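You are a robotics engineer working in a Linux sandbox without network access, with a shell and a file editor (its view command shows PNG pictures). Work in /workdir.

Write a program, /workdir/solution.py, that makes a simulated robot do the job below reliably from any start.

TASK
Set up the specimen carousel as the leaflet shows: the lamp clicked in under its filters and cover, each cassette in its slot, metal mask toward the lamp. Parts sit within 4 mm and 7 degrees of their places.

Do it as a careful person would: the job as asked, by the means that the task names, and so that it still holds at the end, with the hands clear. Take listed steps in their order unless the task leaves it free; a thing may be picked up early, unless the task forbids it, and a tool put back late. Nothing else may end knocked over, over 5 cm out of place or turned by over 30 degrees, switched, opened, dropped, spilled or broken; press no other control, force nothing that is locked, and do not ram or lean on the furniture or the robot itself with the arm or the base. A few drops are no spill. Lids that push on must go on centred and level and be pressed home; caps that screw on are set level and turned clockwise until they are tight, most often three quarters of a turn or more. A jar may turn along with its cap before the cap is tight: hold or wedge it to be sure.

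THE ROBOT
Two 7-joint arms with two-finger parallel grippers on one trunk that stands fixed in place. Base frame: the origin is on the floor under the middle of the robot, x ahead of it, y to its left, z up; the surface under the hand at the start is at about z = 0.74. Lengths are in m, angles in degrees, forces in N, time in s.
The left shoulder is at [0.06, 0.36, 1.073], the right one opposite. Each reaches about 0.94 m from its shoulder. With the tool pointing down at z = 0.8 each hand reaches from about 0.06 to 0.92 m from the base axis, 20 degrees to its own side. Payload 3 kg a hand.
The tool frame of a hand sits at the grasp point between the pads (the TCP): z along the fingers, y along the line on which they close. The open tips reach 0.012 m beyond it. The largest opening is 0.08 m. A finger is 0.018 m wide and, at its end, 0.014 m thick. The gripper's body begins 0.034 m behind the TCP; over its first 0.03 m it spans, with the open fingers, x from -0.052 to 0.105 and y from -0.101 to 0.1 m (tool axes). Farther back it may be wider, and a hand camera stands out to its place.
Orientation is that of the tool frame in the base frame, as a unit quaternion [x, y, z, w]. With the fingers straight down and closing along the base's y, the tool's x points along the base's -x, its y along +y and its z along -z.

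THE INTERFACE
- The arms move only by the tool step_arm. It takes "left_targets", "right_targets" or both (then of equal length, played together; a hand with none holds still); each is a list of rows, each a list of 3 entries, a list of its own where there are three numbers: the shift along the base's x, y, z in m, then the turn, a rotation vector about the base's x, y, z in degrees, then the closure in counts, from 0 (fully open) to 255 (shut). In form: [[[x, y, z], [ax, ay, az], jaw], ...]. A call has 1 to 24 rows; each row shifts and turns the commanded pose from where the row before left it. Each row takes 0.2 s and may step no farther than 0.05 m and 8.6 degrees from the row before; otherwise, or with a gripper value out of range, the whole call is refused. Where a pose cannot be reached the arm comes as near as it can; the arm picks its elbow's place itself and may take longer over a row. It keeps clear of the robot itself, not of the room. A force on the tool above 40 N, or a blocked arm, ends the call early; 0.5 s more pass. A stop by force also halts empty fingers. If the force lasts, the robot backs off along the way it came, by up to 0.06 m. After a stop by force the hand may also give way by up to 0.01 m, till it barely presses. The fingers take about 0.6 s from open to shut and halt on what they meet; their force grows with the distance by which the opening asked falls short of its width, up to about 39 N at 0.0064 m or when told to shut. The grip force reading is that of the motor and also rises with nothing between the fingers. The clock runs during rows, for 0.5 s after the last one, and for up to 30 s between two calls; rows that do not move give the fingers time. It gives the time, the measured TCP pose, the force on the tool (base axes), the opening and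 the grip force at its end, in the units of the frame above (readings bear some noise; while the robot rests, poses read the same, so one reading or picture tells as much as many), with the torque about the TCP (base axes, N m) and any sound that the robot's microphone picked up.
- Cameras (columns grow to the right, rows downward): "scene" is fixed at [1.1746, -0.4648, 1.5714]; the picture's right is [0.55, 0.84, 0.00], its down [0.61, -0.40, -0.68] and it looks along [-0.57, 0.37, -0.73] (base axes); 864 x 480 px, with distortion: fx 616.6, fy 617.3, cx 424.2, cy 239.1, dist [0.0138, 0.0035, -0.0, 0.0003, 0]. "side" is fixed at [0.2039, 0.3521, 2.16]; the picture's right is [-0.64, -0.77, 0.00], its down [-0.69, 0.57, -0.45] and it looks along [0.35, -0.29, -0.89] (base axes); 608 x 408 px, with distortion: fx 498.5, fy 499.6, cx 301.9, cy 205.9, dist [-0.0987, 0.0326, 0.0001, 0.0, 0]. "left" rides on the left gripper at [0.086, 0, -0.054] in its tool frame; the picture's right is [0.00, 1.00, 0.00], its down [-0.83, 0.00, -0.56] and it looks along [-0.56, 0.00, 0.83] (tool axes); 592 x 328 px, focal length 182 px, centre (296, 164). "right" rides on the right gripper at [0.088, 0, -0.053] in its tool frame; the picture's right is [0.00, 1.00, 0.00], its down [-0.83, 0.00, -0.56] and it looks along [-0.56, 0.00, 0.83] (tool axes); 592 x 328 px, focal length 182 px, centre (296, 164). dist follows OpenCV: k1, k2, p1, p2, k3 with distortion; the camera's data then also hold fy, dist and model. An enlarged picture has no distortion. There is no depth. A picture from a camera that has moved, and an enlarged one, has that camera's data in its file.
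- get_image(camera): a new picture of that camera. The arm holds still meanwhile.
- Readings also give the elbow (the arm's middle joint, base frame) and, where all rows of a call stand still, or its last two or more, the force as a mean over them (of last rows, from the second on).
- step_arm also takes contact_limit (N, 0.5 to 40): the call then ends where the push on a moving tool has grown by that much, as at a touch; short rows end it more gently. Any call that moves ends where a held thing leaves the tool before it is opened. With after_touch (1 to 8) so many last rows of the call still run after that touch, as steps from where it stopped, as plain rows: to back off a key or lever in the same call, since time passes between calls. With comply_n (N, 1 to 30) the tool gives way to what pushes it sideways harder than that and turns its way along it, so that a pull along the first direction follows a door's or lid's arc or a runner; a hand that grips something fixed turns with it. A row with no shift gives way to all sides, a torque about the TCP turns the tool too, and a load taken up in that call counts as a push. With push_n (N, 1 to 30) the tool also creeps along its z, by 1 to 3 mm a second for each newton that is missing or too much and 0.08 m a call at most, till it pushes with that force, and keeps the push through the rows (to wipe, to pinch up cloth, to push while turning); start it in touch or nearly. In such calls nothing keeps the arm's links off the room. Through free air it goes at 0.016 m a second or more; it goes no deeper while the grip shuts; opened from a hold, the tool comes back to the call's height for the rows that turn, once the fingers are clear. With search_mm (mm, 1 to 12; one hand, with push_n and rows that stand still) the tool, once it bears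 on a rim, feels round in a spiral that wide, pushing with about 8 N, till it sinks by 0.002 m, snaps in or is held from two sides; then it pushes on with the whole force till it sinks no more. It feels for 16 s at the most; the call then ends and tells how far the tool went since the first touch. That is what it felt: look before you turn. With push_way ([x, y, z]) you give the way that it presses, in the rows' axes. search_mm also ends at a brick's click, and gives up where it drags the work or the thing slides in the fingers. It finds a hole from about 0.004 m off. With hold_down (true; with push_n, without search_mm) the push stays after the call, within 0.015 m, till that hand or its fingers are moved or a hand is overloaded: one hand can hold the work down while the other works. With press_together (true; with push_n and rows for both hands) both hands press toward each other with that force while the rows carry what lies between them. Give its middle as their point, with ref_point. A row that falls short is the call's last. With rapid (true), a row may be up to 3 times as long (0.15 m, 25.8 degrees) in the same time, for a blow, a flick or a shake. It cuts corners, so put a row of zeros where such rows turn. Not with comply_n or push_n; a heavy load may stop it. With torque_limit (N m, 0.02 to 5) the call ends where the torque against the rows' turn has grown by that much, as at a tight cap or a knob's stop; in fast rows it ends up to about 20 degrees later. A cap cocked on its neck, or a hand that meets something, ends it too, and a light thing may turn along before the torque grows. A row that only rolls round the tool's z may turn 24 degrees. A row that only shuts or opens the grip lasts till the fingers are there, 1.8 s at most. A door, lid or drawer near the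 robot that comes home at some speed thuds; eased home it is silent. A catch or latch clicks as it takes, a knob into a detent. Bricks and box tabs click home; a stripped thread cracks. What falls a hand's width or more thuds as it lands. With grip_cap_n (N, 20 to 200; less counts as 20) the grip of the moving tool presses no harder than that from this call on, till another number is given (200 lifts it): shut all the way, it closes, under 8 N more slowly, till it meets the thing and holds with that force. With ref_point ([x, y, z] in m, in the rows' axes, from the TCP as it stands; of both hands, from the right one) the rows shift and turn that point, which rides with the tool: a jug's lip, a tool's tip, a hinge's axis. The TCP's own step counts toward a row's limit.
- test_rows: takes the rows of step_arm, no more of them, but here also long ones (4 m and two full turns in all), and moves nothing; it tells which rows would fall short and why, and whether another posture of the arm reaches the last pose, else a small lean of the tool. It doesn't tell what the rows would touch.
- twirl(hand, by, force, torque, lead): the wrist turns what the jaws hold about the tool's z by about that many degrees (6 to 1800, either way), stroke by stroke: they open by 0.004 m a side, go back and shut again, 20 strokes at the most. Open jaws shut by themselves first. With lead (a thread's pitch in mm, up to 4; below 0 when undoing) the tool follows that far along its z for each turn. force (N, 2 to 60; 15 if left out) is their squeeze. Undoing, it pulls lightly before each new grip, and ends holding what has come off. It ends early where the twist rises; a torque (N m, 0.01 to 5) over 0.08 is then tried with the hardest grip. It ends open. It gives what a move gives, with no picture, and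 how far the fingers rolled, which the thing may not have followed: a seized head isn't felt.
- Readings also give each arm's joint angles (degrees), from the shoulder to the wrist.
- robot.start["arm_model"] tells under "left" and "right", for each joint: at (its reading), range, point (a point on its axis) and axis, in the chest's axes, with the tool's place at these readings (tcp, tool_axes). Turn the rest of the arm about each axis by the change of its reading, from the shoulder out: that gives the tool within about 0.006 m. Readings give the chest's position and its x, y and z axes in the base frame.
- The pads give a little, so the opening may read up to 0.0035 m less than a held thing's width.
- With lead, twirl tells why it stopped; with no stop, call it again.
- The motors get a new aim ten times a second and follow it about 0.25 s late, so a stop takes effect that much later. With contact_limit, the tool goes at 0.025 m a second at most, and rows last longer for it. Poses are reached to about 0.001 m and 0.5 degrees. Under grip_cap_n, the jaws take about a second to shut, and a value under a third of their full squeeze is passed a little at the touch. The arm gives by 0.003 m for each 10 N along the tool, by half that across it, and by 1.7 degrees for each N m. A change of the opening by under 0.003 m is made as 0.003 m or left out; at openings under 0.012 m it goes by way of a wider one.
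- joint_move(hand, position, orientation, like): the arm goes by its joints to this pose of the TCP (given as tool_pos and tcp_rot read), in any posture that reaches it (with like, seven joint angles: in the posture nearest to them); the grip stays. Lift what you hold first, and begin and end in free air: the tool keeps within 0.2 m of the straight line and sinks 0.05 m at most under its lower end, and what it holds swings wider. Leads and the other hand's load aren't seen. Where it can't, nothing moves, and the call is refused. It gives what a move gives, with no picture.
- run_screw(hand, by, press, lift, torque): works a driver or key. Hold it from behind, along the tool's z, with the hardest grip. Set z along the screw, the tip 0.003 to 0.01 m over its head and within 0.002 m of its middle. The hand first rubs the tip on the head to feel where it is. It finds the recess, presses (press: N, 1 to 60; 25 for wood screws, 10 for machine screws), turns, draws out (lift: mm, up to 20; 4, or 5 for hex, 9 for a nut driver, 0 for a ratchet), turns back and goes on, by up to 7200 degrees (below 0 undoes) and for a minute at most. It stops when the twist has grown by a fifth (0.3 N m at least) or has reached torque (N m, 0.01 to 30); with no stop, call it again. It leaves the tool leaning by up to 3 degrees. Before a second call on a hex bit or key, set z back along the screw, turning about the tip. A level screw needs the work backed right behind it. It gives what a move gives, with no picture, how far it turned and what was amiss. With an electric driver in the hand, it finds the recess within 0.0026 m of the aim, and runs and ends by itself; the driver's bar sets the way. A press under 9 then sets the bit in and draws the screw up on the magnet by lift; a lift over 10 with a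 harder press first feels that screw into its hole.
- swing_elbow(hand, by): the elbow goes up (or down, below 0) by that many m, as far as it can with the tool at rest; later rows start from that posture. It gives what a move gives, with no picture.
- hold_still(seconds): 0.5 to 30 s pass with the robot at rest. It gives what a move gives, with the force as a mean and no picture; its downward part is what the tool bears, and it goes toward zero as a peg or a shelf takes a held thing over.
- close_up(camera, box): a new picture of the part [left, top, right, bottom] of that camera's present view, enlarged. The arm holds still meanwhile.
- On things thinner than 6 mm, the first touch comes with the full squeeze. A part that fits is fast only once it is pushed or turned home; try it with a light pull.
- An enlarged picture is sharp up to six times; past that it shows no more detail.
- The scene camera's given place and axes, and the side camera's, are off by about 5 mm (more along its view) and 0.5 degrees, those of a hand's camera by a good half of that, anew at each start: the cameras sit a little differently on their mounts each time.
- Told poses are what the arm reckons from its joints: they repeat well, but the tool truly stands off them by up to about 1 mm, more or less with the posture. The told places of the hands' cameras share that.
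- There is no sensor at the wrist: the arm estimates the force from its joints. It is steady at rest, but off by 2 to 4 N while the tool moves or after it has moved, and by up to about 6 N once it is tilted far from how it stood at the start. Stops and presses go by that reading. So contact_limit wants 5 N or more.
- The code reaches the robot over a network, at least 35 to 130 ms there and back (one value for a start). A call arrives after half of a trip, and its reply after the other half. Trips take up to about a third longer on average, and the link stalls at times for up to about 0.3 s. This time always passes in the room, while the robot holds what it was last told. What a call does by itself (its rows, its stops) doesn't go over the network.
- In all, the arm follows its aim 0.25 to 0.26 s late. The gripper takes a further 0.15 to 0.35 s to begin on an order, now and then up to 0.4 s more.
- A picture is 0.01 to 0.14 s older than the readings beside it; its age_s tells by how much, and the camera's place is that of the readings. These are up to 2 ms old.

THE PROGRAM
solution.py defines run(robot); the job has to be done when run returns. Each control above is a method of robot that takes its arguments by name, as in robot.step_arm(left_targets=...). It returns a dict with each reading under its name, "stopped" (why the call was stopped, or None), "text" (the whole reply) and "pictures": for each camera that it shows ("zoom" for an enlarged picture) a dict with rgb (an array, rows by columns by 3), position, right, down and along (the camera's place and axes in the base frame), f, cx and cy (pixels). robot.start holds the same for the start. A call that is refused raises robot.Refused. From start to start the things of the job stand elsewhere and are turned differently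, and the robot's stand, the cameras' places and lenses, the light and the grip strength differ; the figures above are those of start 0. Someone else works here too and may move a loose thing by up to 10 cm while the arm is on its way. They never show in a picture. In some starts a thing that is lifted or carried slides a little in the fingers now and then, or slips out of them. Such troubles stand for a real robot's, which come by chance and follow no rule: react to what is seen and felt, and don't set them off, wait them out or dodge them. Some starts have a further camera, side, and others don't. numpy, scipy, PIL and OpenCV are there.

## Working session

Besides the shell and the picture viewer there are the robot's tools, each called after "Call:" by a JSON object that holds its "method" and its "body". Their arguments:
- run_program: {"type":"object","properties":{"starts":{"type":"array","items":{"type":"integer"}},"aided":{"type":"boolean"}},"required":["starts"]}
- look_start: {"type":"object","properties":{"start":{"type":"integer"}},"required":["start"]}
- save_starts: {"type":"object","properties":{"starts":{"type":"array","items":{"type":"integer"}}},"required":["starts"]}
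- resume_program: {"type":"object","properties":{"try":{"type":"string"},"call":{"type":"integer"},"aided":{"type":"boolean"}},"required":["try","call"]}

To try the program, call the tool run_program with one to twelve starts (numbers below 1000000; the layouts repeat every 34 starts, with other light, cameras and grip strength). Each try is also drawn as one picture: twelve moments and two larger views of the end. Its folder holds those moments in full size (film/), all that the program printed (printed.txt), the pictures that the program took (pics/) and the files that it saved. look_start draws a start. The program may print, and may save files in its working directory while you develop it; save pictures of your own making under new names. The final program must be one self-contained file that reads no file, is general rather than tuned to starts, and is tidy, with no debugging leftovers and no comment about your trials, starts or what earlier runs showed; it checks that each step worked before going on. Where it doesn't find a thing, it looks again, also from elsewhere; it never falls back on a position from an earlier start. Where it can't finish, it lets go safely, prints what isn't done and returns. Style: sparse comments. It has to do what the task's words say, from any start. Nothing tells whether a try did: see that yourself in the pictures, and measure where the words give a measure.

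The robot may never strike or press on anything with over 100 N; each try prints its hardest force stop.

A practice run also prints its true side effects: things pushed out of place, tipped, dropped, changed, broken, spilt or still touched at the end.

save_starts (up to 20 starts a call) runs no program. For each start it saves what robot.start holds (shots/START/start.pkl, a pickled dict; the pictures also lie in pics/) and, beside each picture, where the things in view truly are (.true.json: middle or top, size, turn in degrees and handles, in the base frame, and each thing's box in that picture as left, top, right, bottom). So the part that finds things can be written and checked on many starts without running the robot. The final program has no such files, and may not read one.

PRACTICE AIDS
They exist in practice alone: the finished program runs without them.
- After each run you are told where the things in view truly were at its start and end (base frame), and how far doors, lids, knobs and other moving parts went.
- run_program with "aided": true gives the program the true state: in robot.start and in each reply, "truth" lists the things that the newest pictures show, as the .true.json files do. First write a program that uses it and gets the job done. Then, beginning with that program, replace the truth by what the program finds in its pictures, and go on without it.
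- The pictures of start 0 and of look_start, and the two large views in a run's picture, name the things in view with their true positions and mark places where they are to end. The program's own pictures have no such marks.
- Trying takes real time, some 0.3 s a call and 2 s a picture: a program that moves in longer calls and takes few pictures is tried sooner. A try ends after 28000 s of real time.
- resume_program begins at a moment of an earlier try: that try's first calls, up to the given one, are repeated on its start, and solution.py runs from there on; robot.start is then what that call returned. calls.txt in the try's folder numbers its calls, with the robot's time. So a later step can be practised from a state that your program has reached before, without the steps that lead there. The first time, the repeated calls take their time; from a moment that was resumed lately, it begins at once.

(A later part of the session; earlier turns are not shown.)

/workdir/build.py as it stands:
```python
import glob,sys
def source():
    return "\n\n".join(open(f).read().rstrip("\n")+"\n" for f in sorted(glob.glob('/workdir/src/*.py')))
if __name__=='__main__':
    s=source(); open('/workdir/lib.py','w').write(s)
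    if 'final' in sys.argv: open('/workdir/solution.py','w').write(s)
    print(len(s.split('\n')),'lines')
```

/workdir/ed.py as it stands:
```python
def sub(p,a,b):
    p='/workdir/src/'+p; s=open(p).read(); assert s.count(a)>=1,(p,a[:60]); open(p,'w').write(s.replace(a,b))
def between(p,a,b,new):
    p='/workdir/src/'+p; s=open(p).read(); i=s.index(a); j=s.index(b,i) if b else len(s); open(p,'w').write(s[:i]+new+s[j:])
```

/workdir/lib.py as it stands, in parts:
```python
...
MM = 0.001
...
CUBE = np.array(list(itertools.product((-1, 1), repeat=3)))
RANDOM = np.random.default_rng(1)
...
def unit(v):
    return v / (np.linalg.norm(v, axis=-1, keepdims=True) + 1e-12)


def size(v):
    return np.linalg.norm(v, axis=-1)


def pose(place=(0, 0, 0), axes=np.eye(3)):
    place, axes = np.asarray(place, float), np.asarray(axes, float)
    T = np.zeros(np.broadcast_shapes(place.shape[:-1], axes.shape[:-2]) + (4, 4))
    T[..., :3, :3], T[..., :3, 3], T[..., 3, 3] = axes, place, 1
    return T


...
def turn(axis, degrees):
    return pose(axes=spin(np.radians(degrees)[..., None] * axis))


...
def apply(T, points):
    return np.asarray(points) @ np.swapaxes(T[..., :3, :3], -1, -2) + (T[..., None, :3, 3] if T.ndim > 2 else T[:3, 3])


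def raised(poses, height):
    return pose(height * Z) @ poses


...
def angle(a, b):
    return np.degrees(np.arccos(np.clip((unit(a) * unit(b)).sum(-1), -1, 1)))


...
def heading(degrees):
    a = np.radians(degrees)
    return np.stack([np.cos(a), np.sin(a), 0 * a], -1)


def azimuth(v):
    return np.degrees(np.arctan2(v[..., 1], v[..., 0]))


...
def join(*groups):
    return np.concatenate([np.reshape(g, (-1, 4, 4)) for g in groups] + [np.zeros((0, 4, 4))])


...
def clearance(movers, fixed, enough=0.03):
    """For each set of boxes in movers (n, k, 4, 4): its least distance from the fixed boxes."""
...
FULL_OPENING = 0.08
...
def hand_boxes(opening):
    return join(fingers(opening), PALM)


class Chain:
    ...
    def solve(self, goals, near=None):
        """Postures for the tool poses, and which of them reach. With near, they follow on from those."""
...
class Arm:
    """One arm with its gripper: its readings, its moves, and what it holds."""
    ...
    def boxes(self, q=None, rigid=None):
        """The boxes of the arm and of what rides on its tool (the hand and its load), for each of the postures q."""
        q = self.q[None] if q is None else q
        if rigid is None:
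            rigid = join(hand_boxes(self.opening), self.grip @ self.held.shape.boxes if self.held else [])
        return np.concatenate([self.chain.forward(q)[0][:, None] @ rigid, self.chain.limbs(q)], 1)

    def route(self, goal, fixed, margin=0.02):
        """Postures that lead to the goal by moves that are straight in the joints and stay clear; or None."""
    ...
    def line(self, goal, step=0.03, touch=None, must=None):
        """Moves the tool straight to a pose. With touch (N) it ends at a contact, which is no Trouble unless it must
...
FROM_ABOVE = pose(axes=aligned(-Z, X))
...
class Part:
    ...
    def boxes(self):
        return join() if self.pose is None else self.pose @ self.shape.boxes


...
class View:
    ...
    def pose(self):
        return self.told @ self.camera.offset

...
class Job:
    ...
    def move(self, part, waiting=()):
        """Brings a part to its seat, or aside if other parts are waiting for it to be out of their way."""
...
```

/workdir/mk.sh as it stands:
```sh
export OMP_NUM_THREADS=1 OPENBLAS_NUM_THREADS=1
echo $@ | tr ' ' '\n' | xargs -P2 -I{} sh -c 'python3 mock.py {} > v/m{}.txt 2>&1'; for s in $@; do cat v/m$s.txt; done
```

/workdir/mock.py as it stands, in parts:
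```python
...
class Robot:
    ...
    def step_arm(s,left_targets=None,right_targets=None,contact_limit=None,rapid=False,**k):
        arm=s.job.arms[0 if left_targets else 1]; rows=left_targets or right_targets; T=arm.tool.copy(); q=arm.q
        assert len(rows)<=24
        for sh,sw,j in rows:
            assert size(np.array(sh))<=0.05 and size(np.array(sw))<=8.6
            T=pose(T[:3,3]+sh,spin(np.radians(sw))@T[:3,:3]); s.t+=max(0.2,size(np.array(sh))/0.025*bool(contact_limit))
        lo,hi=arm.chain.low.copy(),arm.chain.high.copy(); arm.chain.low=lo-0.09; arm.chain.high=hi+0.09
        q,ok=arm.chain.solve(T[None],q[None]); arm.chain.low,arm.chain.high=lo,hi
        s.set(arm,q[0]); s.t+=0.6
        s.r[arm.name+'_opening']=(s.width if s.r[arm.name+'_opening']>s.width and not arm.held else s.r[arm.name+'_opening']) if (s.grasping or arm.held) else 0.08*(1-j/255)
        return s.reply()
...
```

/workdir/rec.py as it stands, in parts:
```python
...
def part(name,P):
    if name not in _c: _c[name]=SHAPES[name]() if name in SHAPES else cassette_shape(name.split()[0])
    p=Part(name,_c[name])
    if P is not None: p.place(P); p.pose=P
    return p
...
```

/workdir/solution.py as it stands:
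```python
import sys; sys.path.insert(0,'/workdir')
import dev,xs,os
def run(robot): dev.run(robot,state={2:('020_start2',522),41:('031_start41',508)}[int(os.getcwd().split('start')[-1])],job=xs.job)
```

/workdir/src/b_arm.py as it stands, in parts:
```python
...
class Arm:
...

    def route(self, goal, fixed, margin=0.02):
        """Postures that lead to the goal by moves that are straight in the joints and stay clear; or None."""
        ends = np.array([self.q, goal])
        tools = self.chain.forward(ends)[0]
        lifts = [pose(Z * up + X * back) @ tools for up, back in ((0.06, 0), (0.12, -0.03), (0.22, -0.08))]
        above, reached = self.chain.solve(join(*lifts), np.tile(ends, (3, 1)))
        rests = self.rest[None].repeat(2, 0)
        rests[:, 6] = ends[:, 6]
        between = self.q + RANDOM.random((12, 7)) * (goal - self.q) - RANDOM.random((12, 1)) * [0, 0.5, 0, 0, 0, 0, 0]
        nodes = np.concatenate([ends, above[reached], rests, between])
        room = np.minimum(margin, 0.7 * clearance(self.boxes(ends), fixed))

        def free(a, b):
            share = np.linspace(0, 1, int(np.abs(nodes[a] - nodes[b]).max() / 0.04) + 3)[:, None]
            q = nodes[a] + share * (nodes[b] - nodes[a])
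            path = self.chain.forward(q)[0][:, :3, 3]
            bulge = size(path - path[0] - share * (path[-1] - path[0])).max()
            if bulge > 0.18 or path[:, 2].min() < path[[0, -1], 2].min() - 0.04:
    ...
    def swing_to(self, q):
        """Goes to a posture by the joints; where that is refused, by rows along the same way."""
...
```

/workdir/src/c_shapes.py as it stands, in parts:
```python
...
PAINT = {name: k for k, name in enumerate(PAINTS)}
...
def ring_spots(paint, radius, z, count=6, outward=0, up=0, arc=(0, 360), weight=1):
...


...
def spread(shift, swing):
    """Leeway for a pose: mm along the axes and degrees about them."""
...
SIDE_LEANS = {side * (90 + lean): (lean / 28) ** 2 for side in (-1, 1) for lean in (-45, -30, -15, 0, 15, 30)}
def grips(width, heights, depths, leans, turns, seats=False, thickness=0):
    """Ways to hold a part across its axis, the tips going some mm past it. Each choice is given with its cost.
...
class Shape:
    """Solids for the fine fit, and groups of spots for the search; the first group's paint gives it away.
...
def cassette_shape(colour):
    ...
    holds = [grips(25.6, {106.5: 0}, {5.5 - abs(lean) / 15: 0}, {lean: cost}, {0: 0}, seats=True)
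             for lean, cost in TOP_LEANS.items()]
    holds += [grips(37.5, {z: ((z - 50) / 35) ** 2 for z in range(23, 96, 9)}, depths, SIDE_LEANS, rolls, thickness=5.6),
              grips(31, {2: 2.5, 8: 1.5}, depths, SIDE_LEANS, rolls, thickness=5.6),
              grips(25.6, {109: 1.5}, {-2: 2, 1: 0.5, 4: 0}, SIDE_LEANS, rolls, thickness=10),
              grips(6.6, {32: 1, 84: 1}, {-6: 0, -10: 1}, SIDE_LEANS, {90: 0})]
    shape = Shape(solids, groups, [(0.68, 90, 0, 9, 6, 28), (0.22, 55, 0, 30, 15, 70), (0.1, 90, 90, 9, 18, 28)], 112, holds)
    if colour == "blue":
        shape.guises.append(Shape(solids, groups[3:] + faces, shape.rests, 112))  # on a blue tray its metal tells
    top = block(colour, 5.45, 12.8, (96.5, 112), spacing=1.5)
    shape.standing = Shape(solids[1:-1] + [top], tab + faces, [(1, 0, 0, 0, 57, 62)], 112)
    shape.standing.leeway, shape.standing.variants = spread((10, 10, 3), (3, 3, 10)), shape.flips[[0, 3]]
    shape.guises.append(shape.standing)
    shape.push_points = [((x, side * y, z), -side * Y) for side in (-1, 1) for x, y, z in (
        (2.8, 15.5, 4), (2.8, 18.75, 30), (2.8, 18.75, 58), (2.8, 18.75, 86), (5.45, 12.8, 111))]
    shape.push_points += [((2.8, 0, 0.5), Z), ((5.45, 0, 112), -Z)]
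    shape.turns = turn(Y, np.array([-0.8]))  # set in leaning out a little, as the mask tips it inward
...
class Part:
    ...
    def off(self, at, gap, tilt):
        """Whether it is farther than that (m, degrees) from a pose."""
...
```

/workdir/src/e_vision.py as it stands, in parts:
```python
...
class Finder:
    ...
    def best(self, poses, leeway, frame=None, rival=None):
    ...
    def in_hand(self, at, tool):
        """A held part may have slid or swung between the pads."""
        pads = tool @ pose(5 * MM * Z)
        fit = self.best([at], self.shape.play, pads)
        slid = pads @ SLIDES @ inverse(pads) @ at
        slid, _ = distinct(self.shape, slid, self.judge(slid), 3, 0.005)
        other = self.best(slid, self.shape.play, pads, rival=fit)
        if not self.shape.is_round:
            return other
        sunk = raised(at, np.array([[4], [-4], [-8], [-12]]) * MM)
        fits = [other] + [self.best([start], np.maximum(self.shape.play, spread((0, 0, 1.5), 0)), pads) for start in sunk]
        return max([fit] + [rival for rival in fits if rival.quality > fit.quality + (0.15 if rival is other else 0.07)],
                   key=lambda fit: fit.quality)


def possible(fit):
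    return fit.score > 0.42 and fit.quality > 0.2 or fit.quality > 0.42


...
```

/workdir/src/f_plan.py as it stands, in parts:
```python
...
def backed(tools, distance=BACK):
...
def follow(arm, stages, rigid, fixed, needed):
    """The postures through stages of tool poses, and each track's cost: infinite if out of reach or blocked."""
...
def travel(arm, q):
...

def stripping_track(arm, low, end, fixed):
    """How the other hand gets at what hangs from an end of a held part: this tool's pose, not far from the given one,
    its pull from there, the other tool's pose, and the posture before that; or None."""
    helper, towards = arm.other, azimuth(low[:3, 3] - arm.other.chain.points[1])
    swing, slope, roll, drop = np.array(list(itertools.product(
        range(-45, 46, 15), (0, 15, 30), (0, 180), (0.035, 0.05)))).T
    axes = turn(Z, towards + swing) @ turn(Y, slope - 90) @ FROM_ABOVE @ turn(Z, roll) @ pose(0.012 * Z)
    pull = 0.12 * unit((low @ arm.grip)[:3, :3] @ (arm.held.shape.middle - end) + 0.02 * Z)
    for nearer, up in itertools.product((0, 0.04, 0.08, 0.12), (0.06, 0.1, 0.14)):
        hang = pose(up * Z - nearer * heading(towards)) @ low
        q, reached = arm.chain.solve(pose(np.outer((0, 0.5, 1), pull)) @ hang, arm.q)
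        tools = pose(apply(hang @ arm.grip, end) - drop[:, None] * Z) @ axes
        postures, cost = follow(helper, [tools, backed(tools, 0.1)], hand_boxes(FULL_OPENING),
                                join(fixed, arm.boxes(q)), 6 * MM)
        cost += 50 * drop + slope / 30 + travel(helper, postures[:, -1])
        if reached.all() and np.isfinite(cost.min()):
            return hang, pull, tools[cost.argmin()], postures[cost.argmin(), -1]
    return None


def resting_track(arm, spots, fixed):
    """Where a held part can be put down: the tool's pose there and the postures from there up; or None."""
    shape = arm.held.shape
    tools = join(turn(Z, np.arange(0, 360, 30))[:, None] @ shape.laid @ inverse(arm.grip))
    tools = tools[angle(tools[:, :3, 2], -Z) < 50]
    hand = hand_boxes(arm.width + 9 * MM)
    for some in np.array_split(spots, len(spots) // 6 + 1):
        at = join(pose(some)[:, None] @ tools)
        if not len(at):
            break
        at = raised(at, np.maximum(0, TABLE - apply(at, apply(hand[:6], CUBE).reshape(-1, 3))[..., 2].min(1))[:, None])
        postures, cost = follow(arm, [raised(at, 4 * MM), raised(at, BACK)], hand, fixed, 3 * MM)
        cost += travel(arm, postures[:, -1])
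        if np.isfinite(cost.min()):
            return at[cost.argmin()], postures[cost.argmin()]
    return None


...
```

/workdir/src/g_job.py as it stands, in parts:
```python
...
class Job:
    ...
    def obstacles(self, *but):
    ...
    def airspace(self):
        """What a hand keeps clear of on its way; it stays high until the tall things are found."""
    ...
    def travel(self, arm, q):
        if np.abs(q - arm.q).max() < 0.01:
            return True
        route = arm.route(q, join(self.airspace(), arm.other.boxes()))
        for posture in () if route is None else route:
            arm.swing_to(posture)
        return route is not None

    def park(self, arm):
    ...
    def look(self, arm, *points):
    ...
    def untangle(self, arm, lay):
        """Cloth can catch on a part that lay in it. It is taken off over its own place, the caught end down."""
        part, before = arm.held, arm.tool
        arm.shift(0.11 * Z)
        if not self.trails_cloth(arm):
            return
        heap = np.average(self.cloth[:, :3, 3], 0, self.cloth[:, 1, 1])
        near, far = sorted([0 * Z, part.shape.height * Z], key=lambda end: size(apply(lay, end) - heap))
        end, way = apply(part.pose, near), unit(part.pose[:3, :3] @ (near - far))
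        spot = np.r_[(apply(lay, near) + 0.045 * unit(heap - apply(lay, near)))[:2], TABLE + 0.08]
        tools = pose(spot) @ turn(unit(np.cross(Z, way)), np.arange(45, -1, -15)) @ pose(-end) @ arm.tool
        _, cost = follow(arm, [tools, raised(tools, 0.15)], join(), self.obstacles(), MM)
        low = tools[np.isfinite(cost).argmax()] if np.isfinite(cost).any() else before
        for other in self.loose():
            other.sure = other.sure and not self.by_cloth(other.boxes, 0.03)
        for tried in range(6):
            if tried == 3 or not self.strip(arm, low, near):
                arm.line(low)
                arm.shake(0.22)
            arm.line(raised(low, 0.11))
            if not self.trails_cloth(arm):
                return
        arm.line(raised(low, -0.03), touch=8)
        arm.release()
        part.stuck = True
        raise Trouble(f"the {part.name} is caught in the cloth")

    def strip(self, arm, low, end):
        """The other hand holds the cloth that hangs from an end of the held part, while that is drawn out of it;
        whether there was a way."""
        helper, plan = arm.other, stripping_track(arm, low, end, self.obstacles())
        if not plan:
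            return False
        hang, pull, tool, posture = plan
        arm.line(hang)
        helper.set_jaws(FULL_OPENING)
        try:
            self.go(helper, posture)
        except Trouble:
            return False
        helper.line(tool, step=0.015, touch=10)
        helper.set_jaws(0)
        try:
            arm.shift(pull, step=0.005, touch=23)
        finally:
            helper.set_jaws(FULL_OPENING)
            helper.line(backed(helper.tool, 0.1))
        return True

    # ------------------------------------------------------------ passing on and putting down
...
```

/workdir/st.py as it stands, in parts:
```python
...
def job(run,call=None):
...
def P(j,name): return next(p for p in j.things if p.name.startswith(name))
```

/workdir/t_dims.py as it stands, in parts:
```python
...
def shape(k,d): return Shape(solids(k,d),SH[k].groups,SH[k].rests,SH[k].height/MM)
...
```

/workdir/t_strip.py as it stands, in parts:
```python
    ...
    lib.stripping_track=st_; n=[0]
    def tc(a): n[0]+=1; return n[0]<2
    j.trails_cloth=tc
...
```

View /workdir/v/x41.png

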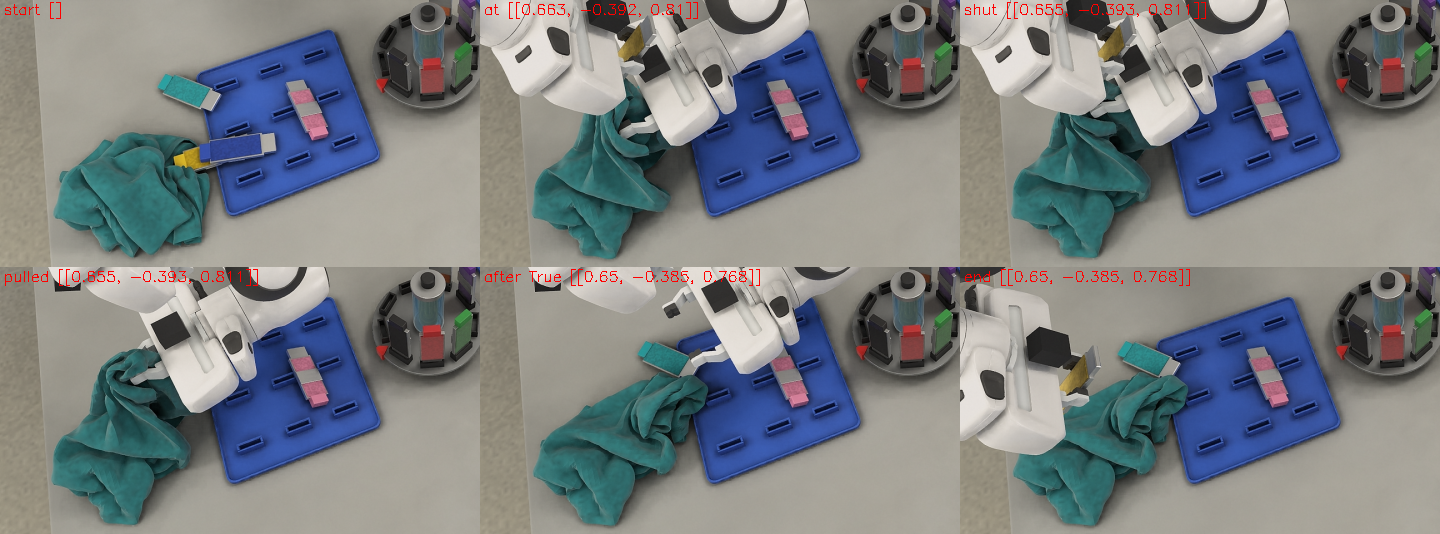

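```bash
cd /workdir; cat > e1.py <<'E'
from ed import *
between('f_plan.py','''def stripping_track(''','''def resting_track(''','''def stripping_track(arm, low, end, stray, fixed):
    """How the other hand gets at what hangs from an end of a held part: this tool's pose, straying only so far from
    over the given one, its pull from there, the other tool's pose, and the posture before that; or None."""
    helper, towards = arm.other, azimuth(low[:3, 3] - arm.other.chain.points[1])
    swing, slope, roll, drop = np.array(list(itertools.product(
        range(-45, 46, 15), (-15, 0, 15, 30), (0, 180), (0.035, 0.05, 0.065)))).T
    axes = turn(Z, towards + swing) @ turn(Y, slope - 90) @ FROM_ABOVE @ turn(Z, roll) @ pose(0.012 * Z)
    pull = 0.12 * unit((low @ arm.grip)[:3, :3] @ (arm.held.shape.middle - end) + 0.02 * Z)
    for nearer, up in itertools.product(np.arange(0, stray + MM, 0.04), (0.06, 0.1, 0.14, 0.17)):
        hang = pose(up * Z - nearer * heading(towards)) @ low
        q, reached = arm.chain.solve(pose(np.outer((0, 0.5, 1), pull)) @ hang, arm.q)
        tools = pose(apply(hang @ arm.grip, end) - drop[:, None] * Z) @ axes
        postures, cost = follow(helper, [tools, backed(tools, 0.1)], hand_boxes(FULL_OPENING),
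                                join(fixed, arm.boxes(q)), 6 * MM)
        cost += 50 * drop + np.abs(slope) / 30 + travel(helper, postures[:, -1])
        for k in np.argsort(cost)[:3 * reached.all()]:
            if np.isfinite(cost[k]) and helper.route(postures[k, -1], join(fixed, arm.boxes(q[:1]))) is not None:
                return hang, pull, tools[k], postures[k, -1]
    return None


''')
sub('g_job.py','''        for tried in range(6):
            if tried == 3 or not self.strip(arm, low, near):''','''        for stray in (0, 0.04, 0.08, 0.08, 0.12, 0.12):
            if not self.strip(arm, low, near, stray):''')
sub('g_job.py','def strip(self, arm, low, end):','def strip(self, arm, low, end, stray):')
sub('g_job.py','''stripping_track(arm, low, end, self.obstacles())''','''stripping_track(arm, low, end, stray, self.airspace())''')
sub('../mock.py','assert size(np.array(sh))<=0.05 and','assert size(np.array(sh))<=0.05*(3 if rapid else 1) and')
sub('../t_strip.py','return n[0]<2','return n[0]<4')
E
python3 e1.py; python3 build.py; python3 t_strip.py | cut -c1-250
```

```text
2315 lines
020_start2 low [0.55 0.35 0.85] [-0.33 -0.6  -0.72] -> (array([0.  , 0.  , 0.14]), array([0.56, 0.38, 0.91]), array([ 0.08,  1.  , -0.  ]), array([ 0., -0., -1.]), array([  28.,   54.,   24.,   85.,  120.,   48., -156.])) 0.7172300815582275
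020_start2 low [0.55 0.35 0.85] [-0.33 -0.6  -0.72] -> (array([0.  , 0.  , 0.14]), array([0.56, 0.38, 0.91]), array([ 0.08,  1.  , -0.  ]), array([ 0., -0., -1.]), array([  28.,   54.,   24.,   85.,  120.,   48., -156.])) 0.633901834487915
020_start2 low [0.55 0.35 0.85] [-0.33 -0.6  -0.72] -> (array([0.  , 0.  , 0.14]), array([0.56, 0.38, 0.91]), array([ 0.08,  1.  , -0.  ]), array([ 0., -0., -1.]), array([  28.,   54.,   24.,   85.,  120.,   48., -156.])) 0.6290113925933838
['', 'yellow:L>.']
031_start36 low [0.54 0.31 0.9 ] [-0.36 -0.63 -0.69] -> (array([0.  , 0.  , 0.14]), array([0.57, 0.37, 0.92]), array([ 0.99,  0.16, -0.  ]), array([0., 0., 1.]), array([  79.,   59.,  -13.,   72., -101.,   63.,  -45.])) 0.6224572658538818
031_start36 low [0.54 0.31 0.9 ] [-0.36 -0.63 -0.69] -> (array([0.  , 0.  , 0.14]), array([0.57, 0.37, 0.92]), array([ 0.99,  0.16, -0.  ]), array([0., 0., 1.]), array([  79.,   59.,  -13.,   72., -101.,   63.,  -45.])) 0.5024731159210205
031_start36 low [0.54 0.31 0.9 ] [-0.36 -0.63 -0.69] -> (array([0.  , 0.  , 0.14]), array([0.57, 0.37, 0.92]), array([ 0.99,  0.16, -0.  ]), array([0., 0., 1.]), array([  79.,   59.,  -13.,   72., -101.,   63.,  -45.])) 0.543220043182373
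no clear way for the left arm
['', 'yellow:L']
031_start41 low [ 0.68 -0.33  0.86] [ 0.    0.78 -0.62] -> None 0.8652646541595459
031_start41 low [ 0.68 -0.33  0.86] [ 0.    0.78 -0.62] -> None 1.7355780601501465
031_start41 low [ 0.68 -0.33  0.86] [ 0.    0.78 -0.62] -> (array([-0.05,  0.06,  0.14]), array([ 0.63, -0.33,  0.91]), array([ 0.2 , -0.98, -0.  ]), array([-0.,  0., -1.]), array([  19.,   54.,   29.,   87.,  121.,   46., -160.])) 2.5312752723693848
['', 'yellow:R>.']
```

```bash
cd /workdir; cat > t_strip2.py <<'E'
from st import *
import lib
j=job('031_start36',547); y=P(j,'yellow'); j.log=['']; n=[0]
def tc(a): n[0]+=1; return n[0]<2
j.trails_cloth=tc
r0=Arm.route
def route(a,g,f,**k):
    r=r0(a,g,f,**k); print(a.name,np.degrees(a.q).round(),'->',np.degrees(g).round(),None if r is None else len(r),clearance(a.boxes(np.array([a.q,g])),f)*1e3); return r
Arm.route=route
try: j.move(y)
except Trouble as t: print(t)
E
python3 t_strip2.py | cut -c1-200
```

```text
left [-25. -42.  -0. 143.  -0.  78. -25.] -> [ 16.  15.  -0. 137.   1.  36. -95.] 1 [30. 30.]
right [-25. -42.   0. 143.   0.  78. -25.] -> [  79.   59.  -13.   72. -101.   63.  -45.] None [30. 30.]
right [-25. -42.   0. 143.   0.  78. -25.] -> [  26.   54.   26.   86.  121.   47. -158.] 1 [30. 20.]
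right [-25. -42.   0. 143.   0.  78. -25.] -> [  26.   54.   26.   86.  121.   47. -158.] 1 [30. 20.]
right [  25.   54.   27.   86.  120.   46. -159.] -> [-25. -42.   0. 143.   0.  78. -69.] 2 [20. 30.]
left [   5.    9.  -13.  119.   37.   87. -135.] -> [ 35.  13.   1. 143. 100.  35.  34.] 1 [30. 30.]
right [-25. -42.   0. 143.   0.  78. -69.] -> [ 32. -11.  -4. 153.  73.  40.  59.] 1 [30.   26.23]
left [ 31.  -0.  -2. 151.  86.  39.  43.] -> [-25. -42.  -0. 143.  -0.  78.  43.] 1 [30. 30.]
right [ 37.   2.  -0. 146.  88.  35.  48.] -> [ 18.  15.   0. 109.   1.  56. -45.] 2 [30.   22.38]
```

```bash
cd /workdir; cat > e1.py <<'E'
from ed import *
sub('f_plan.py','cost += 50 * drop + np.abs(slope) / 30 +','cost += 50 * drop + (np.abs(slope) + np.abs(swing)) / 30 +')
sub('b_arm.py','def route(self, goal, fixed, margin=0.02):','def route(self, goal, fixed, count=12, margin=0.02):')
sub('b_arm.py','''        between = self.q + RANDOM.random((12, 7)) * (goal - self.q) - RANDOM.random((12, 1)) * [0, 0.5, 0, 0, 0, 0, 0]
''','''        between = self.q + RANDOM.random((count, 7)) * (goal - self.q)
        between[:, 1] -= 0.5 * RANDOM.random(count)
''')
sub('g_job.py','''        route = arm.route(q, join(self.airspace(), arm.other.boxes()))
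        for posture in () if route is None else route:
            arm.swing_to(posture)
        return route is not None
''','''        for count in (12, 50):
            route = arm.route(q, join(self.airspace(), arm.other.boxes()), count)
            if route is not None:
                for posture in route:
                    arm.swing_to(posture)
                return True
        return False
''')
sub('../t_strip2.py','def route(a,g,f,**k):','def route(a,g,f,*k):')
sub('../t_strip2.py','r0(a,g,f,**k)','r0(a,g,f,*k)')
E
python3 e1.py; python3 build.py final; python3 t_strip.py | cut -c1-250 | uniq -w 150;  sed -n 1,12p solution.py; awk 'length>120' solution.py | wc -l
```

```text
2319 lines
020_start2 low [0.55 0.35 0.85] [-0.33 -0.6  -0.72] -> (array([0.  , 0.  , 0.14]), array([0.56, 0.38, 0.91]), array([ 0.08,  1.  , -0.  ]), array([ 0., -0., -1.]), array([  28.,   54.,   24.,   85.,  120.,   48., -156.])) 0.5723803043365479
['', 'yellow:L>.']
031_start36 low [0.54 0.31 0.9 ] [-0.36 -0.63 -0.69] -> (array([0.  , 0.  , 0.14]), array([0.57, 0.37, 0.92]), array([ 0.99,  0.16, -0.  ]), array([0., 0., 1.]), array([  79.,   59.,  -13.,   72., -101.,   63.,  -45.])) 0.6261959075927734
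no clear way for the left arm
['', 'yellow:L']
031_start41 low [ 0.68 -0.33  0.86] [ 0.    0.78 -0.62] -> None 0.8168668746948242
031_start41 low [ 0.68 -0.33  0.86] [ 0.    0.78 -0.62] -> None 1.71858549118042
031_start41 low [ 0.68 -0.33  0.86] [ 0.    0.78 -0.62] -> (array([-0.05,  0.06,  0.14]), array([ 0.63, -0.33,  0.91]), array([ 0.2 , -0.98, -0.  ]), array([-0.,  0., -1.]), array([  19.,   54.,   29.,   87.,  121.,   46., -160.])) 2.582784414291382
['', 'yellow:R>.']
"""Sets up the light-fastness carousel as its leaflet shows.

Every thing is a small solid model that is fitted to enlarged pictures of the hand cameras. One hand picks a
lying cassette and passes it to the other, which holds it by its tab and lines it up with its slot by sight.
"""
import heapq
import itertools

import cv2
import numpy as np
from scipy.spatial.transform import Rotation

11
```

```bash
cd /workdir; cat > e1.py <<'E'
from ed import *
sub('f_plan.py','range(-45, 46, 15), (-15, 0, 15, 30)','range(-30, 31, 10), (-15, 0, 15, 30)')
sub('g_job.py','''            helper.line(backed(helper.tool, 0.1))
        return True''','''            helper.line(backed(helper.tool, 0.1))
        self.park(helper)
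        return True''')
E
python3 e1.py; python3 build.py final; python3 t_strip.py | cut -c1-250 | uniq -w 150; awk 'length>120 {print NR": "$0}' solution.py
```

```text
2320 lines
020_start2 low [0.55 0.35 0.85] [-0.33 -0.6  -0.72] -> (array([0.  , 0.  , 0.14]), array([0.56, 0.38, 0.91]), array([ 0.08,  1.  , -0.  ]), array([ 0., -0., -1.]), array([  28.,   54.,   24.,   85.,  120.,   48., -156.])) 0.676149845123291
['', 'yellow:L>.']
031_start36 low [0.54 0.31 0.9 ] [-0.36 -0.63 -0.69] -> (array([0.  , 0.  , 0.14]), array([0.56, 0.38, 0.91]), array([ 0.1,  1. , -0. ]), array([ 0., -0., -1.]), array([  26.,   54.,   26.,   86.,  121.,   47., -158.])) 0.617588996887207
['', 'yellow:L>.']
031_start41 low [ 0.68 -0.33  0.86] [ 0.    0.78 -0.62] -> None 0.8202588558197021
031_start41 low [ 0.68 -0.33  0.86] [ 0.    0.78 -0.62] -> None 1.747441291809082
031_start41 low [ 0.68 -0.33  0.86] [ 0.    0.78 -0.62] -> (array([-0.05,  0.06,  0.14]), array([ 0.63, -0.33,  0.91]), array([ 0.2 , -0.98, -0.  ]), array([-0.,  0., -1.]), array([  19.,   54.,   29.,   87.,  121.,   46., -160.])) 2.587146282196045
['', 'yellow:R>.']
586:         self.variants = join() if self.upright else join(self.flips[:, None] @ pose(np.arange(-48, 49, 2)[:, None] * MM * Z))
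612:     holds += [grips(37.5, {z: ((z - 50) / 35) ** 2 for z in range(23, 96, 9)}, depths, SIDE_LEANS, rolls, thickness=5.6),
616:     shape = Shape(solids, groups, [(0.68, 90, 0, 9, 6, 28), (0.22, 55, 0, 30, 15, 70), (0.1, 90, 90, 9, 18, 28)], 112, holds)
716:               [placed(plan, ring_spots("no ink", 42, 0, 10, up=1))], [placed(view, ring_spots("no ink", 50, 0, 8, up=1))],
1065:     likely = np.where(paints[:, None] == PAINT["white"], light[:, 2:-6] > light[:, 6:-2], inside * (1 - 0.6 * match[:, 8:]))
1136:             fits = [rival] + [fit for fit in fits if fit.merit > 1.1 * rival.merit and fit.quality > rival.quality + 0.02]
1171:         fits = [other] + [self.best([start], np.maximum(self.shape.play, spread((0, 0, 1.5), 0)), pads) for start in sunk]
1172:         return max([fit] + [rival for rival in fits if rival.quality > fit.quality + (0.15 if rival is other else 0.07)],
1351:     cost = 6 / overlaps[:, 0] - room / (3 * MM) + (angle(starts[:, :3, 2], -Z) / 30) ** 2 + np.where(room > 0, 1, np.inf)
2126:         return part in self.cassettes and part.sure and part.off(place, 2.7 * MM, 3.5) and not part.off(place, 5.5 * MM, 7)
2208:                 views.append(self.look(arm, top + CUBE * (0.09, 0.09, 0.02), self.carousel.middle + CUBE * (0.07, 0.07, 0)))
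```

```bash
cd /workdir; cat > e1.py <<'E'
from ed import *
sub('c_shapes.py','''        self.variants = join() if self.upright else join(self.flips[:, None] @ pose(np.arange(-48, 49, 2)[:, None] * MM * Z))
''','''        slides = pose(np.arange(-48, 49, 2)[:, None] * MM * Z)
        self.variants = join() if self.upright else join(self.flips[:, None] @ slides)
''')
sub('c_shapes.py','''    holds += [grips(37.5, {z: ((z - 50) / 35) ** 2 for z in range(23, 96, 9)}, depths, SIDE_LEANS, rolls, thickness=5.6),''',
'''    heights = {z: ((z - 50) / 35) ** 2 for z in range(23, 96, 9)}
    holds += [grips(37.5, heights, depths, SIDE_LEANS, rolls, thickness=5.6),''')
sub('c_shapes.py','''    shape = Shape(solids, groups, [(0.68, 90, 0, 9, 6, 28), (0.22, 55, 0, 30, 15, 70), (0.1, 90, 90, 9, 18, 28)], 112, holds)''',
'''    rests = [(0.68, 90, 0, 9, 6, 28), (0.22, 55, 0, 30, 15, 70), (0.1, 90, 90, 9, 18, 28)]
    shape = Shape(solids, groups, rests, 112, holds)''')
sub('c_shapes.py','groups[3:] + faces, shape.rests, 112)','groups[3:] + faces, rests, 112)')
sub('c_shapes.py','''ring_spots("no ink", 42, 0, 10, up=1))], [placed''','''ring_spots("no ink", 42, 0, 10, up=1))],
              [placed''')
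sub('e_vision.py','''    likely = np.where(paints[:, None] == PAINT["white"], light[:, 2:-6] > light[:, 6:-2], inside * (1 - 0.6 * match[:, 8:]))
    good = ((here >= before) & (here > after)) * here ** 2 / (here ** 2 + 18 ** 2) * likely''','''    suits = np.where(paints[:, None] == PAINT["white"], light[:, 2:-6] > light[:, 6:-2],
                     inside * (1 - 0.6 * match[:, 8:]))
    good = ((here >= before) & (here > after)) * here ** 2 / (here ** 2 + 18 ** 2) * suits''')
sub('e_vision.py','''            fits = [rival] + [fit for fit in fits if fit.merit > 1.1 * rival.merit and fit.quality > rival.quality + 0.02]''',
'''            fits = [rival] + [fit for fit in fits
                              if fit.merit > 1.1 * rival.merit and fit.quality > rival.quality + 0.02]''')
between('e_vision.py','''        sunk = raised(at,''','''def possible(''','''        play = np.maximum(self.shape.play, spread((0, 0, 1.5), 0))
        rivals = [(self.best([raised(at, height * MM)], play, pads), 0.07) for height in (4, -4, -8, -12)]
        better = [rival for rival, margin in rivals + [(other, 0.15)] if rival.quality > fit.quality + margin]
        return max(better, key=lambda rival: rival.quality, default=fit)


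''')
sub('f_plan.py','''    cost = 6 / overlaps[:, 0] - room / (3 * MM) + (angle(starts[:, :3, 2], -Z) / 30) ** 2 + np.where(room > 0, 1, np.inf)
    cost += 4 *''','''    cost = 6 / overlaps[:, 0] + np.where(room > 0, 1 - room / (3 * MM), np.inf)
    cost += (angle(starts[:, :3, 2], -Z) / 30) ** 2 + 4 *''')
sub('g_job.py','''        return part in self.cassettes and part.sure and part.off(place, 2.7 * MM, 3.5) and not part.off(place, 5.5 * MM, 7)''',
'''        return (part in self.cassettes and part.sure and part.off(place, 2.7 * MM, 3.5)
                and not part.off(place, 5.5 * MM, 7))''')
sub('g_job.py','''                views.append(self.look(arm, top + CUBE * (0.09, 0.09, 0.02), self.carousel.middle + CUBE * (0.07, 0.07, 0)))''',
'''                views.append(self.look(arm, top + CUBE * (0.09, 0.09, 0.02),
                                       self.carousel.middle + CUBE * (0.07, 0.07, 0)))''')
E
python3 e1.py; python3 build.py final; awk 'length>120' solution.py | wc -l; python3 -m pyflakes solution.py 2>&1 | head; ls runs/031_start40 | head -20; du -sh runs; df -h /workdir | tail -1; sh mk.sh 3 | cut -c1-200
```

```text
2328 lines
0
python3.13: No module named pyflakes
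calls.txt
film
film.png
log.txt
pics
printed.txt
rec
solution.py
15G	runs
/dev/vda        252G   16G   66G  20% /
3 sim 661 cpu 74 calls 390 jm 90 purple:R3.5_ lamp:L. narrow:L. wide:R. cover:L. green:R. black:R_ red:R3.0>. black:L>. yellow:R3.0_ orange:R~>. purple:L>. yellow:L>. teal:R>. pink:R>. blue:R>. [The c
```

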